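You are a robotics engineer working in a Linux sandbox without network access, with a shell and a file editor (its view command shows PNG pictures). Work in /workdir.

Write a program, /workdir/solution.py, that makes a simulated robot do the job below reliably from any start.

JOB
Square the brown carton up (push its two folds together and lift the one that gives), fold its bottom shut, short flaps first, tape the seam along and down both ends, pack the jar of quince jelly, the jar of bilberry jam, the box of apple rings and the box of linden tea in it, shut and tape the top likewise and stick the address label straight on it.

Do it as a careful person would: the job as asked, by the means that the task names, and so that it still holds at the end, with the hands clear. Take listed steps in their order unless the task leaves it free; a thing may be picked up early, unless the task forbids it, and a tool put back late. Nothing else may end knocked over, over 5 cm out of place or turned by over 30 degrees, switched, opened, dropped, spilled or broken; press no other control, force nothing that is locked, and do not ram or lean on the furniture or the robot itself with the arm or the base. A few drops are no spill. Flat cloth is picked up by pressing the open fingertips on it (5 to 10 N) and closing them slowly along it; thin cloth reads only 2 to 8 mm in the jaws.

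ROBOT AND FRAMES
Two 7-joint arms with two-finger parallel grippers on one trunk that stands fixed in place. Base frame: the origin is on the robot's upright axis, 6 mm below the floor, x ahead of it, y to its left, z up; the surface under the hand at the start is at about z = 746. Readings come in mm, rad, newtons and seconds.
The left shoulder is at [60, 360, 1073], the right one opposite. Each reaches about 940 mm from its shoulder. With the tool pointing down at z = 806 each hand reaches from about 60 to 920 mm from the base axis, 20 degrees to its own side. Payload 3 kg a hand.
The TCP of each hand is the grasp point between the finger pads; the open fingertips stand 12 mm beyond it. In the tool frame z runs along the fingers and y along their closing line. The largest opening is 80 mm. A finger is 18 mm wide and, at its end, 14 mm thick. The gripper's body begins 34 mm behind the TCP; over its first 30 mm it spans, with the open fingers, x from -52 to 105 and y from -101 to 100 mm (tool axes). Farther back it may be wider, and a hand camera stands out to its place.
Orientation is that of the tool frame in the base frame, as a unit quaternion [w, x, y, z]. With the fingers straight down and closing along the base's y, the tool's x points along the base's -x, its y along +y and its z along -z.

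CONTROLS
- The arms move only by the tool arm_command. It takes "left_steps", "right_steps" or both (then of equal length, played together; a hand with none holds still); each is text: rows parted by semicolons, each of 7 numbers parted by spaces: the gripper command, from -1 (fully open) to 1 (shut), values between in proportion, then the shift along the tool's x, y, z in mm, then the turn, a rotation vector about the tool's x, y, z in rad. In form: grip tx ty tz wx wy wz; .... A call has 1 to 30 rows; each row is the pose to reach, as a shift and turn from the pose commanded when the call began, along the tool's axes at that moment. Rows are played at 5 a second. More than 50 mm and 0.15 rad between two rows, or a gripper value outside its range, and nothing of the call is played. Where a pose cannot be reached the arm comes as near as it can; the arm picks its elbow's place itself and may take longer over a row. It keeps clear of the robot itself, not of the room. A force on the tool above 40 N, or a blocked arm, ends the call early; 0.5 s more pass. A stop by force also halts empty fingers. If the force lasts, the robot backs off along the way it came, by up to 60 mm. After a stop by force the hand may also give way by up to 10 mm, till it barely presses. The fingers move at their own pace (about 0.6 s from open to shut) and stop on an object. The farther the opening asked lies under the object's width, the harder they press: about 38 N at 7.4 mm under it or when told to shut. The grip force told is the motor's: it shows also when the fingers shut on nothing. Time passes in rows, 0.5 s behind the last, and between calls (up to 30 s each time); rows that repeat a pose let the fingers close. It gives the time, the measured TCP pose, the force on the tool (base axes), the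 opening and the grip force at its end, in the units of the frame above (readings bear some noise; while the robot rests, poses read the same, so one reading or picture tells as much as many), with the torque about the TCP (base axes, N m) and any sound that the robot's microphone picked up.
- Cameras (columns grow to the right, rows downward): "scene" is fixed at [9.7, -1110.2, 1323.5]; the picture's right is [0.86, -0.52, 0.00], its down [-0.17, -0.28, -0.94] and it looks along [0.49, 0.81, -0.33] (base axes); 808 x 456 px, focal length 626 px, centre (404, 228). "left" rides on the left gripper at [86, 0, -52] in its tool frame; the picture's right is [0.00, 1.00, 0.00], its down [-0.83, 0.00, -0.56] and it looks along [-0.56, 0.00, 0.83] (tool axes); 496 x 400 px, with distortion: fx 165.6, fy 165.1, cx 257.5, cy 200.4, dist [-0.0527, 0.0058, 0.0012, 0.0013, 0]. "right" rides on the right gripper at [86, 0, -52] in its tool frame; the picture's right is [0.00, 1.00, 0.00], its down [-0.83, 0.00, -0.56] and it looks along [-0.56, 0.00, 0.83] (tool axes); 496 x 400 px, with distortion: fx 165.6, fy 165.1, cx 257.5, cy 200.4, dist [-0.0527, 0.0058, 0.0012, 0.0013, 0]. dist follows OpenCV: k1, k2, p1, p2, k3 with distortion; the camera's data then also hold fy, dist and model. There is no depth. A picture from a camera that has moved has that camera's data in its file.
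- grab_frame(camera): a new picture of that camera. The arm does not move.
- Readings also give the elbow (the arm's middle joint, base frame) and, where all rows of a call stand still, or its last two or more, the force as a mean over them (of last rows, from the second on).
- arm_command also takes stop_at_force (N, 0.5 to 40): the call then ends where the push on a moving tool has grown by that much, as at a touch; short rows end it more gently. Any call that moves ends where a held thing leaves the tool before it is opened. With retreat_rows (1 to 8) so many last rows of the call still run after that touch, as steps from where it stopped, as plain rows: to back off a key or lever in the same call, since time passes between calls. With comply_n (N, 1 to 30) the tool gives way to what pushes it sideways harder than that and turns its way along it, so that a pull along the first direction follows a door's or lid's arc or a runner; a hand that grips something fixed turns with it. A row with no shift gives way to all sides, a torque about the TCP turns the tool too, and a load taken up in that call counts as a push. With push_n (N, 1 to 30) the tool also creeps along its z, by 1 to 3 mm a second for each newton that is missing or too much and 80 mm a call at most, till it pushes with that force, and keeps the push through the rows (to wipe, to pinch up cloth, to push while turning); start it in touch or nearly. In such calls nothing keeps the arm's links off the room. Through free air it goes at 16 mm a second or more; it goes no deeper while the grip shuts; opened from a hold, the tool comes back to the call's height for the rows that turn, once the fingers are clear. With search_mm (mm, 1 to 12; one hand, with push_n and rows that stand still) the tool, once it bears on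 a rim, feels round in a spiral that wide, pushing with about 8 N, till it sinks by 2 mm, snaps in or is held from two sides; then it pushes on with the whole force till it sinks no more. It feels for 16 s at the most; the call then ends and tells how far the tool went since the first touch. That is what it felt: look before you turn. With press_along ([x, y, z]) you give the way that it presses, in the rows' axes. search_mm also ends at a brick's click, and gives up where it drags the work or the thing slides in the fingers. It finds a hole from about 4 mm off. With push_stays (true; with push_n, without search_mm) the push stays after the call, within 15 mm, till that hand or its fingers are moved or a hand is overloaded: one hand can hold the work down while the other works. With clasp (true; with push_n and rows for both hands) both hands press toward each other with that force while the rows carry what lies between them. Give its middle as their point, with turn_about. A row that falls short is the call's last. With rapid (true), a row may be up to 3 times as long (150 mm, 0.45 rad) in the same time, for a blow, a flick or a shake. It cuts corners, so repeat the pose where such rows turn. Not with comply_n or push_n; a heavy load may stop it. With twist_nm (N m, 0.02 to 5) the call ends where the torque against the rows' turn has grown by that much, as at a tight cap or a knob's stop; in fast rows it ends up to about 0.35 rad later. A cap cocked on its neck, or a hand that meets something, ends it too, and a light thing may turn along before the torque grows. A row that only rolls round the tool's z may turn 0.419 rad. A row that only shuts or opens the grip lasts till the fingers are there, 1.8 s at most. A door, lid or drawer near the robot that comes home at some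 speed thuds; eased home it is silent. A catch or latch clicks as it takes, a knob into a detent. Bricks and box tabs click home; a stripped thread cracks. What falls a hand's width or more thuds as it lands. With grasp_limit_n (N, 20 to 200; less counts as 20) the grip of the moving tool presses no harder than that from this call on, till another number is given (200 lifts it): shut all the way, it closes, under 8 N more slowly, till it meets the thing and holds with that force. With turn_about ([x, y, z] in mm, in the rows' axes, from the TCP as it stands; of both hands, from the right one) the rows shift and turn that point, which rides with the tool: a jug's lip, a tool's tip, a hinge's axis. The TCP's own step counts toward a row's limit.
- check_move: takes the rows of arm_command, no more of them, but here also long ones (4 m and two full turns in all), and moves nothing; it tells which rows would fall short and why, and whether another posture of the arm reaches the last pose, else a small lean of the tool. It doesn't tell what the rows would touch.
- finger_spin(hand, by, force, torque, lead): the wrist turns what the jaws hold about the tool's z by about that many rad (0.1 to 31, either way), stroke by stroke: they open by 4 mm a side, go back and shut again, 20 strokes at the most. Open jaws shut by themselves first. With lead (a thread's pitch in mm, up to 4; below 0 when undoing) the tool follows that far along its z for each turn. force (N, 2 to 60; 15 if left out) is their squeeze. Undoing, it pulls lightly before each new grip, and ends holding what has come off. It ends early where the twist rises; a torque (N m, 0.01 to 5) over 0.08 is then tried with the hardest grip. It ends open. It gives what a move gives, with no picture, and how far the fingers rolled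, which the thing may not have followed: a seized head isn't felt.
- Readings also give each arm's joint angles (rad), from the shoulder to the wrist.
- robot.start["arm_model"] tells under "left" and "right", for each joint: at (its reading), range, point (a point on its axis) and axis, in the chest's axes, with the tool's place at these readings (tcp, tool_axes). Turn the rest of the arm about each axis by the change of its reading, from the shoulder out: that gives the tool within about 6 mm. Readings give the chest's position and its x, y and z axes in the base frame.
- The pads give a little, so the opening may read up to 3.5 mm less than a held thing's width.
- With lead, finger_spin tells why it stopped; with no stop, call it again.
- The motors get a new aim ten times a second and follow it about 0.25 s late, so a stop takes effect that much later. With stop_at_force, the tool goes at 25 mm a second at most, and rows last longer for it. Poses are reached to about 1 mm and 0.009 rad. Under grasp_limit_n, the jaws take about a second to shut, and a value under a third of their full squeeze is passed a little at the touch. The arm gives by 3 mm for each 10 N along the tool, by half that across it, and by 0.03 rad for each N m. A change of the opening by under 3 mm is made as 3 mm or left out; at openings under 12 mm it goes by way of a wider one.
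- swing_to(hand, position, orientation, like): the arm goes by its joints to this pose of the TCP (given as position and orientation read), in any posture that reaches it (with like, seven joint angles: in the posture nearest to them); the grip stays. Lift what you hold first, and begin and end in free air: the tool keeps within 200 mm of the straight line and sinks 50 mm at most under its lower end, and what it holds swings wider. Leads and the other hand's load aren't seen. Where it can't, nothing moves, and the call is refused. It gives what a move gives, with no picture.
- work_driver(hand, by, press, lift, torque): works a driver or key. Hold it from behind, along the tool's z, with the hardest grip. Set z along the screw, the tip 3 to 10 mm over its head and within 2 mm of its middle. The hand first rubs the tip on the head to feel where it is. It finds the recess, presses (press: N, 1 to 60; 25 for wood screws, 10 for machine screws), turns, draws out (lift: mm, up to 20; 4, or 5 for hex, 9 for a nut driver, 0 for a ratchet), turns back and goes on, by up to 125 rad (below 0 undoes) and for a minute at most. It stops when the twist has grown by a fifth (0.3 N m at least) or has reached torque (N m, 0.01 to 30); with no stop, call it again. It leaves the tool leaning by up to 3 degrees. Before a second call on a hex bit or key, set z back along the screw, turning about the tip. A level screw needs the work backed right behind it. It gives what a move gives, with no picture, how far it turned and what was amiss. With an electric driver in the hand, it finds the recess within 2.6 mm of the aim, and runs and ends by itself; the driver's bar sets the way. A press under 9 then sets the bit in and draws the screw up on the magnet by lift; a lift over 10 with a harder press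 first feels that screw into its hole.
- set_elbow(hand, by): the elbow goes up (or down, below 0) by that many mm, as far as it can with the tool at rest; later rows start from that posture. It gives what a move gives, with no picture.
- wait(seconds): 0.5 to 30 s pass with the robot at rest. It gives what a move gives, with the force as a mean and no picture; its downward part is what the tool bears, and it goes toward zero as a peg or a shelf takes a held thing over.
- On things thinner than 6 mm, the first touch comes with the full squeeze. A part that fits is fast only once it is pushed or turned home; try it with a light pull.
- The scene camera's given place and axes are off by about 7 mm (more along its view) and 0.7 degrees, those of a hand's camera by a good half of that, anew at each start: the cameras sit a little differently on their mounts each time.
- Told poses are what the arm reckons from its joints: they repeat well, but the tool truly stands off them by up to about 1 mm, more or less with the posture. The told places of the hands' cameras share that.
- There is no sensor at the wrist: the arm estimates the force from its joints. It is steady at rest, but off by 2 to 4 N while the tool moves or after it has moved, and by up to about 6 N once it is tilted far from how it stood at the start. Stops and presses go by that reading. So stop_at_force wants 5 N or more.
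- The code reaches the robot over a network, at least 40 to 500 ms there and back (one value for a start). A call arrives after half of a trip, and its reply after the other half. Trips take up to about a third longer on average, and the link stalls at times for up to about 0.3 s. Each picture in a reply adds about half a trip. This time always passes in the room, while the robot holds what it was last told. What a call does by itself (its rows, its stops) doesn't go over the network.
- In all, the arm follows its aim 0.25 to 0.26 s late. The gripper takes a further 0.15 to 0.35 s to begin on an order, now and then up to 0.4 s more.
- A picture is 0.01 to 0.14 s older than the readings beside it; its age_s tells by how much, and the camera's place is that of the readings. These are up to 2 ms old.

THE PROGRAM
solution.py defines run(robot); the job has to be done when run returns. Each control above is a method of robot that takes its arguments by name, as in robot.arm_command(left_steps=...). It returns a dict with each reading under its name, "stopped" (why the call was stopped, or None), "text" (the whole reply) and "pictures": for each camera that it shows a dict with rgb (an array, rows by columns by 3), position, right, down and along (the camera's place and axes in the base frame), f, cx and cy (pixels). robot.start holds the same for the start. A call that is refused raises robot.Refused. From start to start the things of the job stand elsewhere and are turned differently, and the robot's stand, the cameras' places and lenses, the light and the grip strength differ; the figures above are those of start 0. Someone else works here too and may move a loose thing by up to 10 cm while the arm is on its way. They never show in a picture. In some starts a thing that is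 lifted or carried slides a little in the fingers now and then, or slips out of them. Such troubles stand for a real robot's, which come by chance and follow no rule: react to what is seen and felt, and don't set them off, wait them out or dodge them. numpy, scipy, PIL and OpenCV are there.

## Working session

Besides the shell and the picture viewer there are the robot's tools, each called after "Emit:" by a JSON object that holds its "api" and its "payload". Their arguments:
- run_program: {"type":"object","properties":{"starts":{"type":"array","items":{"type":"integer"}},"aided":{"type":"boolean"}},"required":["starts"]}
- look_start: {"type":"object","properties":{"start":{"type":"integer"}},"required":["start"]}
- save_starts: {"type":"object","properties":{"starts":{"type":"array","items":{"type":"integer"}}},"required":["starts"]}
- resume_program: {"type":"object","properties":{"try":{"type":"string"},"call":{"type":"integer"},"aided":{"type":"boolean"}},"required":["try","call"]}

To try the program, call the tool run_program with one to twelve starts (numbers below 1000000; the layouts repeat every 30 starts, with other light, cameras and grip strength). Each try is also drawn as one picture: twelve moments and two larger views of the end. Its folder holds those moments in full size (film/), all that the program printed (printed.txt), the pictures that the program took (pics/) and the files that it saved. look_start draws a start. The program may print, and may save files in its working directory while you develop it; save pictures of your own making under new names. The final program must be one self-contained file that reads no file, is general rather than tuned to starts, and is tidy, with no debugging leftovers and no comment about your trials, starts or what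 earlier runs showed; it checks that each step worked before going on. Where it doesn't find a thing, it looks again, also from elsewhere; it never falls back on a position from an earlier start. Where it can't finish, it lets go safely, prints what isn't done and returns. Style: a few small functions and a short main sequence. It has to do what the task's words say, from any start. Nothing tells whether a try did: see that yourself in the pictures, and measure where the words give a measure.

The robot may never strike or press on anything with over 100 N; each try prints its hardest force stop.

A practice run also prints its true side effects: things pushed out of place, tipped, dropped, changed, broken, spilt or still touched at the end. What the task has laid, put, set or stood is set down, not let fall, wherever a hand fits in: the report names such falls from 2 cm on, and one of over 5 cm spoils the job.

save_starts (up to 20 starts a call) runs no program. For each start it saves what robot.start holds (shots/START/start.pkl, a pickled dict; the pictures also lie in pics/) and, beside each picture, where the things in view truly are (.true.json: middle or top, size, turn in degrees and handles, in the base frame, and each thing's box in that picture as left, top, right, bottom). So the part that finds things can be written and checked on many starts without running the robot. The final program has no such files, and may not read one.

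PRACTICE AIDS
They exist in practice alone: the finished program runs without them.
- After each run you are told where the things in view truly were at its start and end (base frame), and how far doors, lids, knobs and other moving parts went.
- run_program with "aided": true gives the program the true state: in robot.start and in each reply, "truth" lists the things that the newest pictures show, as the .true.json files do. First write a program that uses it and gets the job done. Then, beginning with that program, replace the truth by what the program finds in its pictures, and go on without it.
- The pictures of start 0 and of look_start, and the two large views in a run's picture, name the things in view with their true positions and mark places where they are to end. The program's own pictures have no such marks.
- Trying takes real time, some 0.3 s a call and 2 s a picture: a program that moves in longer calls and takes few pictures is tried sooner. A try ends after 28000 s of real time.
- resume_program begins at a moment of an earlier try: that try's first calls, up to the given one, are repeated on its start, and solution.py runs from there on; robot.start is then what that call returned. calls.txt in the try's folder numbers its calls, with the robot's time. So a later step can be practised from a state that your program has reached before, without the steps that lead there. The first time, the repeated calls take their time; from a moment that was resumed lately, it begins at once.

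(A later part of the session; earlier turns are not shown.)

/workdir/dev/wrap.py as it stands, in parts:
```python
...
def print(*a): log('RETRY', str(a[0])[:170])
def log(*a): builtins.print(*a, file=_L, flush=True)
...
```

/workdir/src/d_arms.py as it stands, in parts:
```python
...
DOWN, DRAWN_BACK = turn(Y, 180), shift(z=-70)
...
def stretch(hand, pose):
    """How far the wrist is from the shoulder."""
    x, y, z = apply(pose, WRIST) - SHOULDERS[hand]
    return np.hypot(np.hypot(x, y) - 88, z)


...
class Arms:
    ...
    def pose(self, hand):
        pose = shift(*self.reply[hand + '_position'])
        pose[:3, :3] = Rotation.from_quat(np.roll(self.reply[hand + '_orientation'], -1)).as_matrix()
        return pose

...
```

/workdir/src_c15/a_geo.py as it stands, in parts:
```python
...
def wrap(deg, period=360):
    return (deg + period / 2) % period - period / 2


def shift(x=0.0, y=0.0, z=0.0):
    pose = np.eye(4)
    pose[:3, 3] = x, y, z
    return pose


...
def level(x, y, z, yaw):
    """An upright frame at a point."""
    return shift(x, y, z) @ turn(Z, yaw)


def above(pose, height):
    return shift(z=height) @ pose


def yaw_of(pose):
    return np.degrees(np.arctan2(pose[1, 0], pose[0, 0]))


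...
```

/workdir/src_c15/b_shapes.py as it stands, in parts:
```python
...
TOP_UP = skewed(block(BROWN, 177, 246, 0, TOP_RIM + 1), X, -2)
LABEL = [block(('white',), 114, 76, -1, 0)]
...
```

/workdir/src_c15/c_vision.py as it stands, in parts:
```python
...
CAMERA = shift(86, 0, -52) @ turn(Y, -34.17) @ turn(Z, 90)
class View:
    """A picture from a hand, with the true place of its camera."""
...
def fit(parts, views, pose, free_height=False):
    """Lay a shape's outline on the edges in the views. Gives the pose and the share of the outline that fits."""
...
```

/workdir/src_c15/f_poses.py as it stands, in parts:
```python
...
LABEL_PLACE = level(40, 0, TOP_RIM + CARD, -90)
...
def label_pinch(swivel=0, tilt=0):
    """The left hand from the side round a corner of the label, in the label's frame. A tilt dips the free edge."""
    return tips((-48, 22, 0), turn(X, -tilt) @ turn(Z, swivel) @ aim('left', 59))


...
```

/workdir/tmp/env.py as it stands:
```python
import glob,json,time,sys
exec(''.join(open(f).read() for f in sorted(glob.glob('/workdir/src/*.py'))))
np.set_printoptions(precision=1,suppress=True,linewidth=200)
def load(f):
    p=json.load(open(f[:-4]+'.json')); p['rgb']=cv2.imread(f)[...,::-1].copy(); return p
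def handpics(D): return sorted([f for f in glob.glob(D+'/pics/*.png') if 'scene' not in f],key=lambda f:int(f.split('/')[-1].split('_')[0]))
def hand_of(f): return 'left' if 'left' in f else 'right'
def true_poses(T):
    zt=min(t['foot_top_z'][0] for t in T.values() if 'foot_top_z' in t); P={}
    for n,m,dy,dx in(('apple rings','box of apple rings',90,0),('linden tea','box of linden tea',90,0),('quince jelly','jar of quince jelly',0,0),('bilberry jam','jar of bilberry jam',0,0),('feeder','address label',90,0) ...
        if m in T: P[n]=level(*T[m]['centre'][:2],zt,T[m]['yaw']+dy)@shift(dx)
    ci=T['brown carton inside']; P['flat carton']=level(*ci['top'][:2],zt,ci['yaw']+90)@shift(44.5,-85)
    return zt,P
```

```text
truly, at the start (base frame, mm): brown carton middle [398.0, 49.0, 733.0], turned -78.0 degrees; jar of quince jelly middle [387.0, 241.0, 762.0], turned 167.0 degrees; brown carton inside top [355.0, 40.0, 820.0], turned -78.0 degrees; jar of bilberry jam middle [532.0, -302.0, 762.0], turned -124.0 degrees; box of apple rings middle [408.0, -340.0, 751.0], turned -149.0 degrees; box of linden tea middle [516.0, 335.0, 749.0], turned 95.0 degrees; address label middle [673.0, 248.0, 806.0], turned -59.0 degrees; label feeder middle [695.0, 261.0, 769.0], turned -59.0 degrees; leaflet middle [762.0, -103.0, 864.0], turned -73.0 degrees; brown carton right top flap middle [529.0, -132.0, 736.0], turned to -0.0 degrees (shut 90.0, open 0.0); brown carton back top flap middle [526.0, -97.0, 743.0], turned to 0.0 degrees (shut 90.0, open 0.0); brown carton left top flap middle [479.0, 103.0, 740.0], turned to 0.0 degrees (shut 90.0, open 0.0); brown carton right wall middle [442.0, -151.0, 736.0], turned to 2.0 degrees (shut 90.0, open 0.0); brown carton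 back wall middle [434.0, -117.0, 743.0], turned to 178.0 degrees (shut 90.0, open 0.0); brown carton front top flap middle [490.0, 69.0, 733.0], turned to 0.0 degrees (shut 90.0, open 0.0); blue tape gun middle [503.0, -507.0, 760.0], turned 17.0 degrees
truly, at the end (base frame, mm): brown carton middle [446.0, 78.0, 784.0], turned 0.0 degrees; address label middle [450.0, 35.0, 836.0], turned -90.0 degrees; brown carton back top flap middle [453.0, -52.0, 834.0], turned to 90.2 degrees (shut 90.0, open 0.0); brown carton back wall middle [453.0, -96.0, 784.0], turned to 92.3 degrees (shut 90.0, open 0.0); brown carton front top flap middle [446.0, 35.0, 834.0], turned to 90.2 degrees (shut 90.0, open 0.0); brown carton right top flap middle [528.0, -10.0, 830.0], turned to 89.9 degrees (shut 90.0, open 0.0); blue tape gun middle [514.0, -504.0, 760.0], turned 17.0 degrees; label feeder middle [695.0, 261.0, 769.0], turned -59.0 degrees; brown carton left top flap middle [371.0, -8.0, 830.0], turned to 89.9 degrees (shut 90.0, open 0.0); brown carton back bottom flap middle [453.0, -53.0, 733.0], turned to 90.0 degrees (shut 90.0, open 0.0); brown carton right wall middle [571.0, -8.0, 784.0], turned to 87.7 degrees (shut 90.0, open 0.0); brown carton left wall middle [328.0, -10.0, 784.0], turned to 87.7 degrees (shut 90.0, open 0.0); leaflet middle [762.0, -103.0, 864.0], turned -73.0 degrees
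truly, parts that move: brown carton right top flap turns from 90 (shut) to 0 (open) degrees: -0 at the start, -0 to 93.5 on the way, 89.9 at the end; brown carton back top flap turns from 90 (shut) to 0 (open) degrees: 0 at the start, -0.9 to 90.3 on the way, 90.2 at the end; brown carton left top flap turns from 90 (shut) to 0 (open) degrees: 0 at the start, 0 to 92.4 on the way, 89.9 at the end; brown carton right wall turns from 90 (shut) to 0 (open) degrees: 2 at the start, 2 to 95.1 on the way, 87.7 at the end; brown carton back wall turns from 90 (shut) to 0 (open) degrees: 178 at the start, 84.9 to 178 on the way, 92.3 at the end; brown carton front top flap turns from 90 (shut) to 0 (open) degrees: 0 at the start, 0 to 90.3 on the way, 90.2 at the end; brown carton left wall turns from 90 (shut) to 0 (open) degrees: 2 at the start, 2 to 95.1 on the way, 87.7 at the end; brown carton right bottom flap turns from 90 (shut) to 0 (open) degrees: -0 at the start, -0.2 to 91.7 on the way, 89.7 at the end
The carton is packed, taped and labelled.

start 155: the program ran to its end; ended at 1280 s after 609 calls; force stops 0; side effects: none; picture: runs/110_start155/film.png
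truly, at the start (base frame, mm): brown carton middle [556.0, 138.0, 734.0], turned -88.0 degrees; jar of quince jelly middle [427.0, 408.0, 763.0], turned 179.0 degrees; brown carton inside top [511.0, 136.0, 820.0], turned -88.0 degrees; jar of bilberry jam middle [736.0, -221.0, 763.0], turned 68.0 degrees; box of apple rings middle [432.0, -239.0, 752.0], turned -98.0 degrees; box of linden tea middle [600.0, 367.0, 750.0], turned 173.0 degrees; address label middle [751.0, 377.0, 807.0], turned -59.0 degrees; brown carton right wall middle [565.0, -67.0, 737.0], turned to 2.0 degrees (shut 90.0, open 0.0); brown carton back wall middle [563.0, -31.0, 744.0], turned to 178.0 degrees (shut 90.0, open 0.0); brown carton right top flap middle [654.0, -63.0, 737.0], turned to -0.0 degrees (shut 90.0, open 0.0); brown carton back top flap middle [657.0, -27.0, 744.0], turned to 0.0 degrees (shut 90.0, open 0.0); brown carton right bottom flap middle [475.0, -70.0, 737.0], turned to -0.0 degrees (shut 90.0, open 0.0); brown carton back bottom flap middle [469.0, -35.0, 744.0], turned to 0.0 degrees (shut 90.0, open 0.0); label feeder middle [773.0, 390.0, 769.0], turned -59.0 degrees; brown carton left wall middle [554.0, 173.0, 741.0], turned to 2.0 degrees (shut 90.0, open 0.0); blue tape gun middle [664.0, -372.0, 761.0], turned 12.0 degrees
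truly, at the end (base frame, mm): brown carton middle [519.0, 89.0, 784.0], turned 0.0 degrees; address label middle [518.0, 43.0, 837.0], turned -90.0 degrees; brown carton front top flap middle [519.0, 45.0, 835.0], turned to 90.0 degrees (shut 90.0, open 0.0); brown carton back top flap middle [526.0, -42.0, 835.0], turned to 89.9 degrees (shut 90.0, open 0.0); brown carton back wall middle [526.0, -85.0, 784.0], turned to 92.3 degrees (shut 90.0, open 0.0); brown carton left top flap middle [444.0, 3.0, 831.0], turned to 89.7 degrees (shut 90.0, open 0.0); blue tape gun middle [679.0, -371.0, 761.0], turned 12.0 degrees; brown carton right top flap middle [601.0, 1.0, 831.0], turned to 89.7 degrees (shut 90.0, open 0.0); brown carton left wall middle [401.0, 1.0, 784.0], turned to 87.7 degrees (shut 90.0, open 0.0); label feeder middle [773.0, 390.0, 769.0], turned -59.0 degrees; brown carton right wall middle [645.0, 2.0, 784.0], turned to 87.7 degrees (shut 90.0, open 0.0)
truly, parts that move: brown carton right wall turns from 90 (shut) to 0 (open) degrees: 2 at the start, 2 to 95.2 on the way, 87.7 at the end; brown carton back wall turns from 90 (shut) to 0 (open) degrees: 178 at the start, 84.8 to 178 on the way, 92.3 at the end; brown carton right top flap turns from 90 (shut) to 0 (open) degrees: -0 at the start, -0 to 93.4 on the way, 89.7 at the end; brown carton back top flap turns from 90 (shut) to 0 (open) degrees: 0 at the start, -0.3 to 90.3 on the way, 89.9 at the end; brown carton right bottom flap turns from 90 (shut) to 0 (open) degrees: -0 at the start, -0 to 91.3 on the way, 89.7 at the end; brown carton back bottom flap turns from 90 (shut) to 0 (open) degrees: 0 at the start, -1.5 to 90.3 on the way, 90 at the end; brown carton left wall turns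 from 90 (shut) to 0 (open) degrees: 2 at the start, 2 to 95.2 on the way, 87.7 at the end; brown carton left top flap turns from 90 (shut) to 0 (open) degrees: 0 at the start, 0 to 91.4 on the way, 89.7 at the end
The carton is packed, taped and labelled.

start 166: the program ran to its end; ended at 1335 s after 605 calls; force stops 0; side effects: none; picture: runs/110_start166/film.png
truly, at the start (base frame, mm): brown carton middle [388.0, 193.0, 734.0], turned -69.0 degrees; jar of quince jelly middle [427.0, 429.0, 763.0], turned 54.0 degrees; brown carton inside top [347.0, 177.0, 821.0], turned -69.0 degrees; jar of bilberry jam middle [614.0, -160.0, 763.0], turned -18.0 degrees; box of apple rings middle [474.0, -161.0, 752.0], turned -63.0 degrees; box of linden tea middle [322.0, 416.0, 750.0], turned 170.0 degrees; address label middle [564.0, 376.0, 808.0], turned -107.0 degrees; leaflet middle [792.0, -31.0, 865.0], turned -93.0 degrees; label feeder middle [588.0, 369.0, 770.0], turned -107.0 degrees; brown carton back top flap middle [536.0, 67.0, 744.0], turned to 0.0 degrees (shut 90.0, open 0.0); brown carton right top flap middle [545.0, 33.0, 737.0], turned to -0.0 degrees (shut 90.0, open 0.0); brown carton right wall middle [461.0, 1.0, 737.0], turned to 2.0 degrees (shut 90.0, open 0.0); brown carton back wall middle [448.0, 34.0, 744.0], turned to 178.0 degrees (shut 90.0, open 0.0); brown carton left top flap middle [460.0, 257.0, 741.0], turned to 0.0 degrees (shut 90.0, open 0.0); brown carton right bottom flap middle [376.0, -31.0, 737.0], turned to -0.0 degrees (shut 90.0, open 0.0); brown carton back bottom flap middle [360.0, 1.0, 744.0], turned to 0.0 degrees (shut 90.0, open 0.0)
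truly, at the end (base frame, mm): brown carton middle [436.0, 68.0, 785.0], turned 0.0 degrees; address label middle [441.0, 24.0, 837.0], turned -89.0 degrees; blue tape gun middle [522.0, -333.0, 761.0], turned -1.0 degrees; brown carton back top flap middle [443.0, -62.0, 836.0], turned to 89.9 degrees (shut 90.0, open 0.0); label feeder middle [588.0, 369.0, 770.0], turned -107.0 degrees; brown carton back wall middle [443.0, -105.0, 785.0], turned to 92.3 degrees (shut 90.0, open 0.0); brown carton front top flap middle [436.0, 25.0, 835.0], turned to 90.0 degrees (shut 90.0, open 0.0); brown carton right top flap middle [518.0, -19.0, 832.0], turned to 89.7 degrees (shut 90.0, open 0.0); brown carton left top flap middle [361.0, -17.0, 832.0], turned to 89.7 degrees (shut 90.0, open 0.0); brown carton right wall middle [562.0, -18.0, 785.0], turned to 87.7 degrees (shut 90.0, open 0.0); brown carton back bottom flap middle [443.0, -62.0, 734.0], turned to 90.0 degrees (shut 90.0, open 0.0); brown carton left wall middle [318.0, -19.0, 785.0], turned to 87.7 degrees (shut 90.0, open 0.0); brown carton front bottom flap middle [436.0, 25.0, 734.0], turned to 90.0 degrees (shut 90.0, open 0.0)
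truly, parts that move: brown carton back top flap turns from 90 (shut) to 0 (open) degrees: 0 at the start, -0.5 to 90.3 on the way, 89.9 at the end; brown carton right top flap turns from 90 (shut) to 0 (open) degrees: -0 at the start, -0 to 93.7 on the way, 89.7 at the end; brown carton right wall turns from 90 (shut) to 0 (open) degrees: 2 at the start, 2 to 95 on the way, 87.7 at the end; brown carton back wall turns from 90 (shut) to 0 (open) degrees: 178 at the start, 85 to 178 on the way, 92.3 at the end; brown carton left top flap turns from 90 (shut) to 0 (open) degrees: 0 at the start, 0 to 92.7 on the way, 89.7 at the end; brown carton right bottom flap turns from 90 (shut) to 0 (open) degrees: -0 at the start, -0 to 90.9 on the way, 89.7 at the end; brown carton back bottom flap turns from 90 (shut) to 0 (open) degrees: 0 at the start, -1.5 to 90.3 on the way, 90 at the end; brown carton front top flap turns from 90 (shut) to 0 (open) degrees: 0 at the start, -0.9 to 90.3 on the way, 90 at the end
The carton is packed, taped and labelled.
```

```bash
cd /workdir; for r in runs/110_*; do echo "$r: $(cat $r/printed.txt | cut -c1-200)"; done
```

```text
runs/110_start143: The carton is packed, taped and labelled.
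runs/110_start145: The carton is packed, taped and labelled.
runs/110_start146: The carton is packed, taped and labelled.
runs/110_start147: The carton is packed, taped and labelled.
runs/110_start149: The carton is packed, taped and labelled.
runs/110_start150: The carton is packed, taped and labelled.
runs/110_start151: The carton is packed, taped and labelled.
runs/110_start152: The carton is packed, taped and labelled.
runs/110_start153: The carton is packed, taped and labelled.
runs/110_start154: The carton is packed, taped and labelled.
runs/110_start155: The carton is packed, taped and labelled.
runs/110_start166: The carton is packed, taped and labelled.
```

```bash
cd /workdir && cat > tmp/mont.py <<'E'
import sys,glob,cv2,numpy as np
rows=[]
for D in sorted(glob.glob('/workdir/runs/%s_*'%sys.argv[1])):
    fs=sorted([f for f in glob.glob(D+'/pics/*.png') if 'scene' not in f],key=lambda f:int(f.split('/')[-1].split('_')[0]))[-2:]
    im=np.hstack([cv2.resize(cv2.imread(f)[150:330,160:350],None,fx=1.3,fy=1.3,interpolation=cv2.INTER_CUBIC) for f in fs])
    cv2.putText(im,D.split('start')[1],(4,18),0,.6,(0,0,255),2); rows.append(im)
while len(rows)%3: rows.append(rows[0]*0)
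cv2.imwrite('/workdir/tmp/end_%s.png'%sys.argv[1],np.vstack([np.hstack(rows[i:i+3]) for i in range(0,len(rows),3)]))
E
python3 tmp/mont.py 110; cat src/k_label.py
```

```text
# ------------------------------------------------------------------ labelling


def take_label(bench):
    """Pinch the end that hangs over the feeder, from the side, and peel the label off. Gives the hand's swivel."""
    arms = bench.arms
    feeder = bench.approach('feeder', lambda: {'left': bench.at['feeder'] @ shift(-20, 0, 200) @ DOWN})
    label = above(feeder, 75.5)
    beside = label @ shift(0, 45, 6)
    swivel = next((angle for angle in range(0, 50, 5) if stretch('left', beside @ label_pinch(angle)) < 695), 50)
    pinch = label_pinch(swivel)
    arms.opening['left'] = 40
    arms.lead('left', beside @ shift(-20, 5, 100) @ pinch, beside @ pinch)
    arms.lead('left', label @ shift(0, 10, 6) @ pinch, label @ pinch, speed=30)
    arms.grip(['left'], 0)
    arms.lead('left', above(label, 45) @ pinch, label @ shift(-10, 0, 90) @ pinch, speed=30)
    return swivel


def check_label_held(bench, place, pinch):
    """Bring the label over its place, and see from the right hand that it has come along."""
    bench.travel({'left': above(pinch, 40)}, 230)
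    bench.travel({'right': place @ shift(60, -20, 240) @ aim('right', pitch=25)})
    if fit(LABEL, bench.look(['right']), place @ shift(0, -2, 48) @ turn(X, 28))[1] < .35:
        raise Failed('the label is not in the hand')


def lay_label(bench, place, swivel):
    """Lay the label's free edge on the carton, hold it there while the left hand lets go, and dab it down."""
    arms, aslant = bench.arms, turn(Z, swivel) @ aim('right', 20, 90)

    def dab(x, y):
        touch = place @ tips((x, y, 0), aslant, 9)
        arms.lead('right', above(arms.aimed['right'], 16), above(touch, 16), speed=80)
        arms.lead('right', above(touch, -3), speed=25)
        arms.bear(['right'], 3)
    pinch = place @ shift(0, -4, 18) @ label_pinch(swivel, 9)
    check_label_held(bench, place, pinch)
    arms.opening['right'] = 0
    bench.travel({'right': place @ tips((40, -90, 40), aslant)}, 200)
    arms.lead('left', above(pinch, 25), pinch, speed=30)
    dab(40, -20)
    dab(-35 + swivel / 2, -27)
    arms.grip(['left'], 8)
    arms.lead('left', shift(y=45, z=6) @ pinch, speed=20)
    arms.lead('left', shift(y=150, z=100) @ pinch)
    for spot in ((0, 0), (42, -24), (42, 26), (-42, 26)):
        dab(*spot)


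def find_label(bench):
    """The label's pose on the carton."""
    views = look_at_ends(bench)
    bench.in_place('carton', views)
    place = bench.at['carton'] @ LABEL_PLACE
    rough, _ = next(scan(LABEL, views, place[:3, 3], (160, 160), lambda spots: norm(spots - place[:3, 3], axis=2) < 50))
    label, quality = fit(LABEL, views, level(*rough[:3, 3], wrap(yaw_of(rough), 180)))
    if quality < .5:
        raise Failed('the label is not on the carton')
    return label


def stick_label(bench):
    slide_shut(bench, TOP_RIM, bench.spots['folding'] @ turn(Z, 90))
    place = look_over(bench) @ LABEL_PLACE
    lay_label(bench, place, take_label(bench))
    bench.arms.opening = dict.fromkeys(SIDE, 80)
    bench.home()


def press_label(bench):
    """Dab the whole label down with the flat fingertips."""
    arms, label = bench.arms, find_label(bench)
    dabs = [label @ tips((x * (-1) ** row, y, 0), aim('right', 0, 90))
            for row, y in enumerate((-29, -10, 10, 29)) for x in (-42, -14, 14, 42)]
    arms.opening['right'] = 0
    bench.travel({'right': above(dabs[0], 15)}, 200)
    arms.lead('right', above(dabs[0], -2), speed=15)
    depth = (arms.bear(['right'], 3.5)['right'] - dabs[0])[2, 3]
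    arms.lead('right', *(above(dab, depth + height) for dab in dabs for height in (11, 0, 0, 11)), speed=25)
    arms.lead('right', above(dabs[-1], 40))
    arms.opening['right'] = 80
    bench.home()
    if abs(wrap(yaw_of(find_label(bench)) - yaw_of(bench.at['carton']), 90)) > 8:
        raise Failed('the label does not lie straight')
```

View /workdir/tmp/end_110.png

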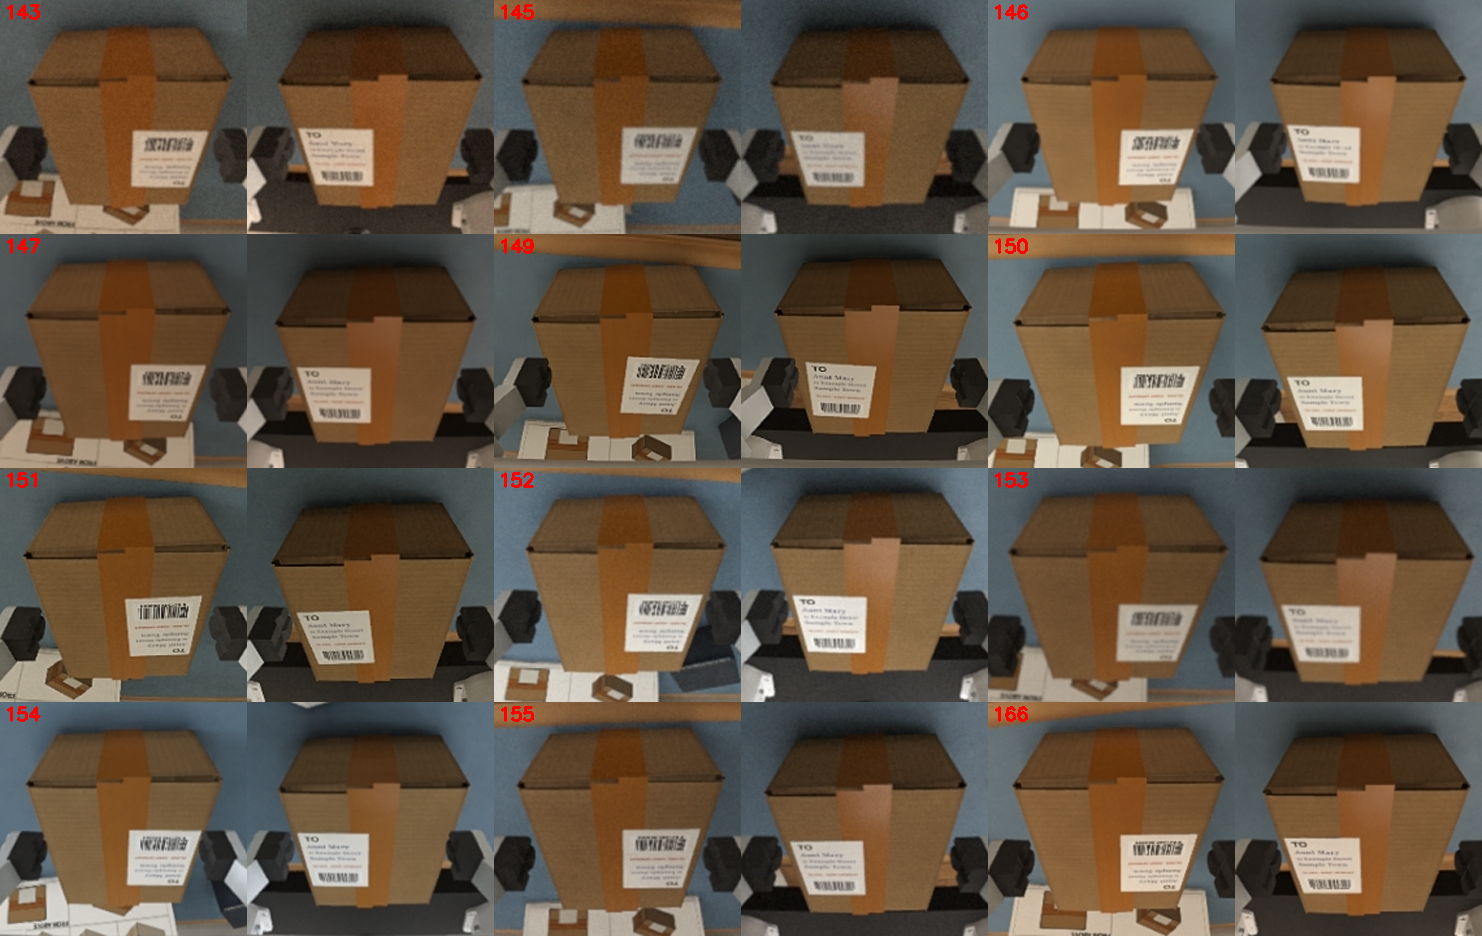

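```bash
cd /workdir && sed -n '/^class View/,/^def scan/p' src/c_vision.py | head -130; grep -n "^LABEL" src/*.py; cat > tmp/m2.py <<'E'
import sys,glob,cv2,numpy as np
rows=[]
for D in sorted(glob.glob('/workdir/runs/%s_*'%sys.argv[1])):
    fs=sorted([f for f in glob.glob(D+'/pics/*.png') if 'scene' not in f],key=lambda f:int(f.split('/')[-1].split('_')[0]))
    f=fs[-5]
    im=cv2.resize(cv2.imread(f)[130:290,170:350],None,fx=2,fy=2,interpolation=cv2.INTER_CUBIC)
    cv2.putText(im,D.split('start')[1]+f[-9:],(4,18),0,.6,(0,0,255),2); rows.append(im)
while len(rows)%4: rows.append(rows[0]*0)
cv2.imwrite('/workdir/tmp/held_%s.png'%sys.argv[1],np.vstack([np.hstack(rows[i:i+4]) for i in range(0,len(rows),4)]))
E
python3 tmp/m2.py 110
```

```text
class View:
    """A picture from a hand, with the true place of its camera."""

    def __init__(self, hand, picture, gap, mount):
        self.hand, self.rgb = hand, np.ascontiguousarray(picture['rgb'], np.uint8)
        self.pose = shift(*picture['position'])
        axes = np.column_stack([picture[axis] for axis in ('right', 'down', 'along')])
        self.pose[:3, :3] = Rotation.from_matrix(axes).as_matrix()
        self.pose = self.pose @ mount
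        self.lens = np.array([[picture['f'], 0, picture['cx']], [0, picture.get('fy', picture['f']), picture['cy']],
                              [0, 0, 1]])
        self.dist = np.array(picture.get('dist', np.zeros(5)), float)
        own = np.zeros(self.rgb.shape[:2], np.uint8)
        shell = int(self.pixels(apply(inv(CAMERA), (26, 0, -34)))[1])
        own[shell:] = 1
        for finger in hand_parts(gap)[:2]:
            cv2.fillConvexPoly(own, cv2.convexHull(self.pixels(apply(inv(CAMERA), finger)).astype(np.int32)), 1)
        self.free = 1 - cv2.dilate(own, np.ones((17, 17))).astype(np.float32)
        self.smooth = cv2.GaussianBlur(self.rgb.astype(np.float32), (0, 0), .6) + 2
        red, green, blue = np.log(self.smooth / np.median(self.smooth[-40:, 100:-100], (0, 1))).transpose(2, 0, 1)
        tint = np.dstack([red - green, green - blue, (red + green + blue) / 3])
        self.kind = np.argmin([norm((tint - c) * (1, .7, .15), axis=2) for c in COLOURS.values()], 0)

    def mask(self, colours):
        return np.isin(self.kind, [list(COLOURS).index(c) for c in colours]) * self.free

    def pixels(self, local):
        """Where points given in the camera's frame show; far outside the picture if they don't."""
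        k1, k2, p1, p2, k3 = self.dist
        x, y = (local[..., i] / np.maximum(local[..., 2], 1e-3) for i in (0, 1))
        r2 = x * x + y * y
        gain = 1 + r2 * (k1 + r2 * (k2 + r2 * k3))
        bent = np.stack([x * gain + 2 * p1 * x * y + p2 * (r2 + 2 * x * x),
                         y * gain + 2 * p2 * x * y + p1 * (r2 + 2 * y * y)], -1)
        return np.where(r2[..., None] < 6, bent * self.lens.diagonal()[:2] + self.lens[:2, 2], -99)

    def project(self, points):
        return self.pixels(apply(inv(self.pose), points))

    def features(self):
        """Unit rays to the picture's key points, and their descriptors."""
        grey = cv2.resize(cv2.cvtColor(self.rgb, cv2.COLOR_RGB2GRAY), None, fx=2, fy=2, interpolation=cv2.INTER_CUBIC)
        free = cv2.resize(self.free.astype(np.uint8), grey.shape[::-1])
        keys, words = cv2.SIFT_create(1500, 3, .012, 10, 1.6, True).detectAndCompute(grey, free)
        spots = (np.array([[key.pt] for key in keys]) - .5) / 2
        rays = cv2.undistortPointsIter(spots, self.lens, self.dist, None, None, (3, 50, 1e-9))[:, 0]
        rays = np.column_stack([rays, np.ones(len(rays))])
        return rays / norm(rays, axis=1)[:, None], np.sqrt(words / words.sum(1)[:, None])


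def sample(image, pixels):
    return cv2.remap(image, pixels.astype(np.float32), None, cv2.INTER_LINEAR)


def share(views, colours, points):
    """For a 2-D array of points, the share of the views in which each has one of the colours."""
    hits, seen = 0, 1e-6
    for view in views:
        pixels = view.project(points)
        sight = view.pose[:3, 3] - points
        weight = (300 / norm(sight, axis=-1)) ** 4
        hits = hits + weight * sample(view.mask(colours), pixels)
        seen = seen + weight * sample(view.free, pixels)
    return hits / seen


def matched_rays(views):
    """Pairs of rays to the same spot: both views' numbers and both rays."""
    features = [view.features() for view in views]
    for i, j in itertools.combinations(range(len(views)), 2):
        (rays_i, words_i), (rays_j, words_j) = features[i], features[j]
        other = inv(views[i].pose) @ views[j].pose
        if norm(other[:3, 3]) > 40:
            planes = np.cross(other[:3, 3], rays_i)
            planes /= norm(planes, axis=1)[:, None]
            alike = words_i @ words_j.T * (abs(planes @ other[:3, :3] @ rays_j.T) < .05)
            second, best = np.partition(alike, -2)[:, -2:].T
            mate = alike.argmax(1)
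            sure = (alike.argmax(0)[mate] == np.arange(len(mate))) & (best > .92) & (1 - best < .6 * (1 - second))
            yield from ((i, j, rays_i[k], rays_j[mate[k]]) for k in np.flatnonzero(sure))


def calibrate(views):
    """How each camera sits off its told place: the offsets that make matched rays meet."""
    first, second, rays_a, rays_b = map(np.array, zip(*matched_rays(views)))

    def mounts(offsets):
        return {hand: shift(*o[:3]) @ turn(o[3:], .1) for hand, o in zip(SIDE, offsets.reshape(2, 6))}

    def misses(offsets):
        mount = mounts(offsets)
        poses = np.array([view.pose @ mount[view.hand] for view in views])
        a = np.einsum('nij,nj->ni', poses[first, :3, :3], rays_a)
        b = np.einsum('nij,nj->ni', poses[second, :3, :3], rays_b)
        base = poses[second, :3, 3] - poses[first, :3, 3]
        scale = np.hypot(norm(np.cross(base, a), axis=1), norm(np.cross(base, b), axis=1))
        return np.append(600 * (np.cross(a, b) * base).sum(1) / scale, offsets / 4)

    found = np.zeros(12)
    for scale in (5, 1.5):
        found = least_squares(misses, found, loss='cauchy', f_scale=scale).x
    return mounts(found)


def stencil(parts, index, yaw, cell):
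    """A kernel that answers to a part seen from above: its colour inside, other colours around it."""
    size = int(max(norm(part.corners[:, :2], axis=1).max() for part in parts) / cell) + 6
    inside = np.zeros((2 * size + 1,) * 2, np.uint8)
    for k, part in enumerate(parts[index:]):
        corners = apply(turn(Z, yaw), part.corners)[:, 1::-1] / cell + size
        cv2.fillConvexPoly(inside, cv2.convexHull(corners.round().astype(np.int32)), int(k == 0))
    around = cv2.dilate(inside, np.ones((9, 9))) - cv2.dilate(inside, np.ones((3, 3)))
    return inside / inside.sum() - around / around.sum()


def scan(parts, views, centre, reach, allowed, cell=4):
src/b_shapes.py:67:LABEL = [block(('white',), 114, 76, -1, 0)]
src/f_poses.py:11:LABEL_PLACE = level(40, 0, TOP_RIM + CARD, -90)
```

View /workdir/tmp/held_110.png

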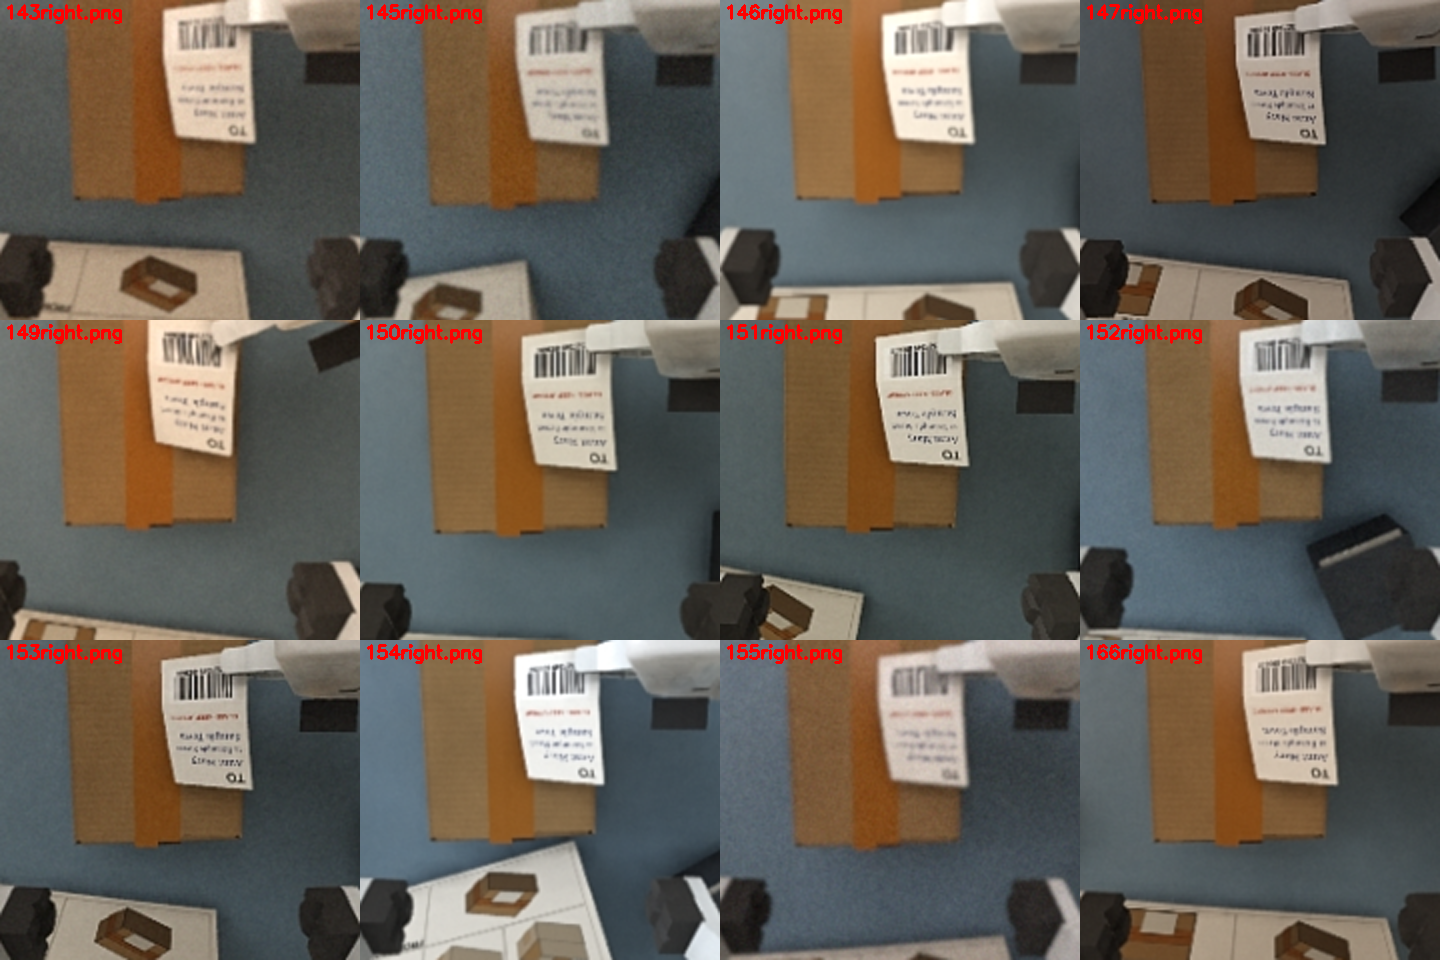

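```bash
cd /workdir && ls runs/110_start149 runs/110_start149/film | head -30; for r in runs/09[4-9]_* runs/10[0-6]_*; do [ -f $r/log.txt ] && grep -q "===== press_label" $r/log.txt && echo "$r $(grep -E '^END' $r/log.txt | cut -c1-200)"; done | head -50; sed -n '/===== stick_label/,$p' runs/106_start121/log.txt | cut -c1-150 | tail -62 | head -50
```

```text
runs/110_start149:
calls.txt
film
film.png
pics
printed.txt
solution.py

runs/110_start149/film:
00_0s.png
01_64s.png
02_109s.png
03_155s.png
04_225s.png
05_312s.png
06_389s.png
07_546s.png
08_754s.png
09_931s.png
10_1097s.png
11_1240s.png
runs/094_start100 END lt=90 rt=90 fb=90 bb=90 ft=90 bt=90 w=88 c(520.5,-7.5,788.0) yaw89
runs/094_start101 END lt=90 rt=90 bb=90 ft=90 bt=90 w=88 c(472.0,1.0,799.0) yaw-90
runs/094_start57 END lt=90 rt=90 bb=90 ft=90 bt=90 w=88 c(563.5,-3.0,797.5) yaw-89
runs/094_start74 END lt=90 rt=90 bb=90 ft=90 bt=90 w=88 c(511.0,4.5,783.5) yaw89
runs/094_start88 END lt=90 rt=90 ft=90 bt=90 w=88 c(440.0,0.5,789.0) yaw-90
runs/094_start89 END lt=90 rt=90 bb=90 ft=90 bt=90 w=88 c(542.0,1.5,790.0) yaw-90
runs/094_start94 END lt=90 rt=90 bb=90 ft=90 bt=90 w=88 c(452.5,-8.5,797.0) yaw-90
runs/094_start95 END lt=90 rt=90 bb=90 ft=90 bt=90 w=88 c(522.5,1.5,786.0) yaw-90
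runs/094_start96 END lt=90 rt=90 bb=90 ft=90 bt=90 w=88 c(511.0,2.5,789.0) yaw89
runs/094_start97 END lt=90 rt=90 bb=90 ft=90 bt=90 w=88 c(513.5,2.0,794.5) yaw-90
runs/094_start98 END lt=90 rt=90 bb=90 ft=89 bt=89 w=88 c(502.0,2.0,789.0) yaw-90
runs/095_start99 END lt=90 rt=90 bb=90 ft=90 bt=90 w=88 c(513.0,1.0,787.0) yaw-90
runs/102_start0 END lt=90 rt=90 fb=90 ft=90 bt=90 w=88 c(542.5,-89.0,798.0) yaw-90
runs/102_start23 END lt=90 rt=90 fb=90 bb=90 ft=90 bt=90 w=88 c(444.5,-57.5,790.0) yaw-90
runs/102_start26 END lt=90 rt=90 fb=90 bb=90 ft=89 bt=89 w=88 c(443.0,-89.0,796.0) yaw-90
runs/106_start121 END lt=90 rt=90 fb=90 bb=90 ft=90 bt=90 w=88 c(473.5,-48.5,800.0) yaw-89
runs/106_start122 END lt=90 rt=90 ft=90 bt=90 w=88 c(483.5,-1.0,783.5) yaw-90
runs/106_start123 END lt=90 rt=90 bb=90 ft=90 bt=90 w=88 c(513.5,2.0,801.5) yaw-90
runs/106_start124 END lt=90 rt=90 bb=90 ft=90 bt=90 w=88 c(452.5,-8.0,786.0) yaw-90
runs/106_start125 END lt=90 rt=90 bb=90 ft=90 bt=90 w=88 c(522.5,2.0,800.0) yaw-90
runs/106_start126 END lt=90 rt=90 ft=90 bt=90 w=88 c(513.0,2.0,800.0) yaw-90
runs/106_start127 END lt=90 rt=90 bb=90 ft=90 bt=90 w=88 c(512.0,2.0,784.0) yaw-90
runs/106_start128 END lt=90 rt=90 bb=90 ft=90 bt=90 w=88 c(500.5,2.0,793.0) yaw89
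runs/106_start138 END lt=90 rt=90 fb=90 bb=90 ft=90 bt=90 w=88 c(453.0,-79.0,801.0) yaw-90
runs/106_start140 END lt=90 rt=90 fb=90 ft=90 bt=90 w=88 c(470.5,-17.5,791.0) yaw-90
runs/106_start144 END lt=90 rt=90 fb=90 bb=90 ft=90 bt=90 w=88 c(443.5,-68.0,791.0) yaw-90
runs/106_start148 END lt=90 rt=90 fb=90 ft=90 bt=90 w=88 c(443.0,-8.5,790.0) yaw-90
   [531] in_place carton True (.83,.83) (514.8,92.5,97.7) true lb=90 lt=90 rt=90 fb=90 ft=90 bt=90 w=88 c(514.5,92.5,800.0) yaw-82
[532] 1198s slide_shut>travel:1299 L(556,205,961) e(1,-0,0) F(-0,-1,-1) g0 R(477,-24,963) e(0,0,-0) F(-2,2,2) g0 
[533] 1201s attempt>stick_label>slide_shut:1300 L(419,164,961) e(0,-0,-0) F(0,0,-2) g0 R(615,23,963) e(-0,1,-0) F(-1,2,0) g0 
   [535] in_place carton True (.58,.63) (513.2,91.3,97.9) true lb=90 rb=90 lt=90 rt=90 fb=90 ft=90 bt=90 w=88 c(514.5,92.5,800.0) yaw-82
[536] 1205s attempt>stick_label>slide_shut:1303 L(422,123,907) e(0,0,0) F(0,2,-2) g0 R(609,60,909) e(-0,-1,0) F(0,2,2) g0 
[537] 1208s attempt>stick_label>slide_shut:1304 L(423,108,866) e(-1,0,-0) F(1,1,-1) g0 R(607,75,868) e(-0,0,-0) F(-1,2,1) g0 
[538] 1210s slide_shut>bear>creep:546 L(424,109,865) e(0,1,3) F(-3,3,9) g0 R(607,75,867) e(-0,0,3) F(-2,0,7) g0 
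[539] 1211s slide_shut>bear>creep:546 L(424,109,865) e(0,1,4) F(-3,4,11) g0 R(607,75,867) e(-0,0,5) F(-3,-0,9) g0 
[540] 1214s attempt>stick_label>slide_shut:1306 L(386,-21,865) e(2,0,4) F(1,6,8) g0 R(562,-77,867) e(2,2,5) F(1,6,8) g0 
[541] 1216s attempt>stick_label>slide_shut:1309 L(384,16,926) e(-0,-0,0) F(0,0,-1) g0 R(560,-116,928) e(-0,1,0) F(-1,3,-0) g0 
[542] 1219s attempt>stick_label>slide_shut:1310 L(514,62,961) e(0,0,-0) F(0,1,-2) g0 R(427,-166,963) e(-0,-0,-0) F(0,2,1) g0 
   [547] in_place carton True (.78,.78) (474.2,-48.7,90.9) true lt=90 rt=90 bb=90 ft=90 bt=90 w=88 c(473.5,-48.5,800.0) yaw-89
[548] 1231s approach>travel:1224 L(474,152,1003) e(-0,0,-1) F(0,2,-1) g80 R(474,-249,1004) e(-0,-0,0) F(-1,2,3) g80 
   [550] in_place carton True (.65,.63) (475.1,-48.9,90.7) true lt=90 rt=90 fb=90 bb=90 ft=90 bt=90 w=88 c(473.5,-48.5,800.0) yaw-89
[551] 1236s approach>travel:1492 L(586,294,948) e(0,-0,0) F(1,1,-2) g80 
   [552] in_place feeder True (.76,.76) (606.7,295.5,4.3) true (606,296,823,5,0)
[553] 1239s attempt>stick_label>take_label:1498 L(553,369,835) e(0,0,-0) F(-1,-0,-4) g40 
[554] 1242s attempt>stick_label>take_label:1499 L(557,324,830) e(0,0,0) F(-1,1,-4) g40 
[555] 1244s stick_label>take_label>grip:1500 L(557,323,833) e(0,-1,4) F(-3,-1,6) g0 
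[556] 1248s attempt>stick_label>take_label:1501 L(546,323,919) e(0,0,-0) F(-1,1,-5) g0 
[557] 1252s check_label_held>travel:1507 L(426,20,919) e(0,0,-0) F(-2,0,-3) g0 
[558] 1255s check_label_held>travel:1508 R(535,-28,1096) e(0,0,-0) F(-2,2,1) g80 
CHECK held 0.625 (-1.3,0.4,3.4)
[560] 1260s lay_label>travel:1525 R(516,-102,907) e(-0,0,-1) F(-2,3,0) g0 
[561] 1263s attempt>stick_label>lay_label:1526 L(426,20,879) e(0,0,0) F(-0,-1,-2) g0 
[562] 1265s stick_label>lay_label>dab:1519 R(515,-24,887) e(0,0,0) F(-2,2,1) g0 
[563] 1267s stick_label>lay_label>dab:1520 R(515,-24,868) e(0,0,-0) F(-1,3,1) g0 
[564] 1268s dab>bear>creep:546 R(515,-24,868) e(0,0,3) F(-3,2,7) g0 
[565] 1271s stick_label>lay_label>dab:1519 R(440,-32,887) e(0,-0,-0) F(-2,2,1) g0 
[566] 1272s stick_label>lay_label>dab:1520 R(440,-32,869) e(0,0,1) F(-3,4,4) g0 
[567] 1274s dab>bear>creep:546 R(440,-31,868) e(0,1,3) F(-2,5,7) g0 
[568] 1276s stick_label>lay_label>grip:1529 L(426,20,878) e(0,1,-0) F(-1,1,-4) g8 
[569] 1279s attempt>stick_label>lay_label:1530 L(426,65,885) e(-0,0,0) F(1,-0,-4) g8 
[570] 1281s attempt>stick_label>lay_label:1531 L(426,170,978) e(-0,0,-1) F(-1,-0,-3) g8 
[571] 1283s stick_label>lay_label>dab:1519 R(475,-4,886) e(0,0,-1) F(-0,2,0) g0 
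[572] 1284s stick_label>lay_label>dab:1520 R(474,-5,868) e(-0,-0,0) F(-2,3,0) g0 
[573] 1286s dab>bear>creep:546 R(474,-5,868) e(-0,-0,3) F(-4,3,7) g0 
[574] 1288s stick_label>lay_label>dab:1519 R(517,-28,887) e(1,-0,-0) F(-2,2,2) g0 
[575] 1290s stick_label>lay_label>dab:1520 R(517,-28,868) e(0,0,-0) F(-3,3,1) g0 
[576] 1291s dab>bear>creep:546 R(517,-28,868) e(0,0,3) F(-5,3,7) g0 
[577] 1293s stick_label>lay_label>dab:1519 R(516,22,886) e(-1,-0,-0) F(-2,2,1) g0 
[578] 1295s stick_label>lay_label>dab:1520 R(516,22,868) e(-0,0,-0) F(-1,1,-0) g0 
[579] 1296s dab>bear>creep:546 R(516,22,867) e(-0,0,3) F(-3,0,6) g0 
[580] 1299s stick_label>lay_label>dab:1519 R(432,21,886) e(-0,0,-0) F(-0,4,-1) g0 
[581] 1301s stick_label>lay_label>dab:1520 R(432,21,867) e(0,-0,-0) F(-1,4,1) g0 
[582] 1302s dab>bear>creep:546 R(432,21,867) e(0,-0,3) F(-3,3,8) g0 
===== press_label call 585 t 1309.8
[586] 1313s look_at_ends>travel:1388 R(325,-51,944) e(-0,0,0) F(-1,2,3) g80 
[588] 1320s look_at_ends>travel:1388 R(625,-47,943) e(-0,-0,-0) F(-0,2,3) g80 
   [591] in_place carton True (.53,.52) (473.1,-50.9,90.3) true 
```

```bash
cd /workdir/tmp && cat > t90.py <<'E'
from t5 import *
from multiprocessing import Pool
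def test(D):
    fs=handpics(D); dev=glob.glob(D+'/log.txt')
    if dev: fs=fs[:-2]
    vs=[View(hand_of(f),load(f),80,np.eye(4)) for f in fs[-2:]]
    mid=(vs[0].pose[:3,3]+vs[1].pose[:3,3])/2
    tcp=[(v.pose@inv(CAMERA))[:3,3] for v in vs]; c=(tcp[0]+tcp[1])/2; d=tcp[1]-tcp[0]; yaw=wrap(np.degrees(np.arctan2(d[1],d[0])),180)+90
    carton=level(c[0],c[1],c[2]-195,yaw)
    carton,q=max((fit(f,vs,carton) for f in [TOP_UP]),key=lambda r:r[1])
    place=carton@LABEL_PLACE; lab,ql=fit(LABEL,vs,place)
    f=[f for f in fs[-8:-4] if 'left' in f][-1]; v=View('left',load(f),80,np.eye(4)); T=v.pose@inv(CAMERA)
    feeder=level(*T[:2,3],carton[2,3],yaw_of(T@DOWN))@shift(20)
    beside=above(feeder,75.5)@shift(0,45,6)
    sw=next((a for a in range(0,50,5) if stretch('left',beside@label_pinch(a))<695),50)
    r=inv(place)@lab
    return sw,'%s sw%d fy%d skew %.1f off %s q%.2f'%(D.split('/')[-1],sw,yaw_of(feeder),yaw_of(r),r[:2,3].round(),ql)
Ds=[D for D in sorted(glob.glob('/workdir/runs/09[4-9]*')+glob.glob('/workdir/runs/1[01]*')) if 'labelled' in open(D+'/printed.txt').read() or glob.glob(D+'/log.txt') and '===== press_label' in open(D+'/log.txt').read()]
for s,t in sorted(Pool(4).map(test,Ds)): print(t)
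E
python3 t90.py
```

```text
094_start100 sw0 fy-26 skew -2.1 off [-6. -3.] q0.31
094_start101 sw0 fy-21 skew -1.8 off [-3.  2.] q0.49
094_start74 sw0 fy29 skew -1.4 off [-3.  1.] q0.50
094_start88 sw0 fy-10 skew 2.0 off [-3.  3.] q0.71
094_start94 sw0 fy31 skew -2.7 off [ 0. -0.] q0.69
094_start95 sw0 fy31 skew 0.6 off [ 7. -1.] q0.40
094_start96 sw0 fy4 skew -0.8 off [-4.  3.] q0.74
094_start97 sw0 fy7 skew 0.4 off [-4. -3.] q0.69
094_start98 sw0 fy-25 skew -3.0 off [ 6. -1.] q0.47
095_start99 sw0 fy-1 skew -0.6 off [-5. -1.] q0.77
099_start102 sw0 fy10 skew -0.8 off [1. 2.] q0.71
099_start103 sw0 fy17 skew -0.4 off [8. 2.] q0.98
099_start106 sw0 fy-16 skew 3.4 off [1. 2.] q0.81
099_start107 sw0 fy32 skew 1.9 off [ 7. -1.] q0.72
099_start108 sw0 fy4 skew 1.5 off [ 8. -7.] q0.42
099_start109 sw0 fy1 skew -0.4 off [-6. -7.] q0.37
099_start110 sw0 fy8 skew -1.4 off [-1. -1.] q0.47
099_start111 sw0 fy-4 skew 5.2 off [ 2. -1.] q0.36
099_start112 sw0 fy25 skew -2.0 off [ 9. -1.] q0.42
099_start113 sw0 fy-15 skew 0.3 off [3. 2.] q0.73
102_start0 sw0 fy1 skew -2.4 off [-1. -2.] q0.63
102_start23 sw0 fy-15 skew -0.3 off [3. 3.] q0.84
102_start26 sw0 fy2 skew 2.2 off [4. 2.] q0.47
106_start121 sw0 fy4 skew -0.0 off [8. 1.] q0.49
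106_start122 sw0 fy23 skew -2.0 off [-8. -1.] q0.48
106_start123 sw0 fy9 skew -2.2 off [-6. -0.] q0.75
106_start124 sw0 fy31 skew 0.0 off [6. 2.] q0.76
106_start125 sw0 fy31 skew 1.0 off [-3. -1.] q0.25
106_start126 sw0 fy4 skew 1.8 off [-11.   2.] q0.45
106_start127 sw0 fy7 skew -0.4 off [-4.  4.] q0.62
106_start128 sw0 fy-25 skew 0.2 off [-10.   2.] q0.56
106_start138 sw0 fy4 skew 0.0 off [-0. -2.] q0.46
106_start140 sw0 fy8 skew -0.1 off [-5. -2.] q0.27
106_start144 sw0 fy-28 skew 1.6 off [-2.  5.] q0.78
106_start148 sw0 fy-10 skew 0.4 off [6. 3.] q0.73
107_start129 sw0 fy-1 skew 8.6 off [ 0. -0.] q0.51
107_start130 sw0 fy-26 skew 0.9 off [3. 3.] q0.66
107_start131 sw0 fy-21 skew 1.8 off [6. 1.] q0.62
107_start132 sw0 fy9 skew 4.8 off [-11.  -0.] q0.28
107_start133 sw0 fy17 skew -0.4 off [6. 2.] q0.71
107_start134 sw0 fy29 skew 1.1 off [-0. -2.] q0.99
107_start135 sw0 fy-14 skew -1.2 off [ 3. -0.] q0.27
107_start137 sw0 fy32 skew 1.0 off [-7. -2.] q0.49
107_start139 sw0 fy1 skew 1.6 off [-4. -1.] q0.76
107_start141 sw0 fy-4 skew 2.0 off [5. 1.] q0.35
107_start142 sw0 fy26 skew 0.5 off [-2.  2.] q0.64
110_start143 sw0 fy-15 skew 1.3 off [8. 2.] q0.56
110_start145 sw0 fy-26 skew -3.4 off [ 8. -2.] q0.41
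110_start146 sw0 fy2 skew -1.4 off [11. -1.] q0.49
110_start150 sw0 fy1 skew 4.1 off [-3.  1.] q0.50
110_start151 sw0 fy4 skew 1.4 off [-12.  -0.] q0.96
110_start152 sw0 fy23 skew 1.7 off [7. 2.] q0.60
110_start153 sw0 fy9 skew 2.2 off [-0.  3.] q0.53
110_start154 sw0 fy30 skew 1.1 off [8. 0.] q0.32
110_start155 sw0 fy31 skew -0.5 off [-2.  1.] q0.74
110_start166 sw0 fy-17 skew 5.8 off [-0.  3.] q0.75
110_start147 sw5 fy-42 skew 1.2 off [3. 3.] q0.73
110_start149 sw20 fy-21 skew -5.3 off [ 5. -6.] q0.30
094_start89 sw25 fy-22 skew -4.6 off [-4. -0.] q0.51
094_start57 sw35 fy-42 skew -1.9 off [ 3. -3.] q0.51
```

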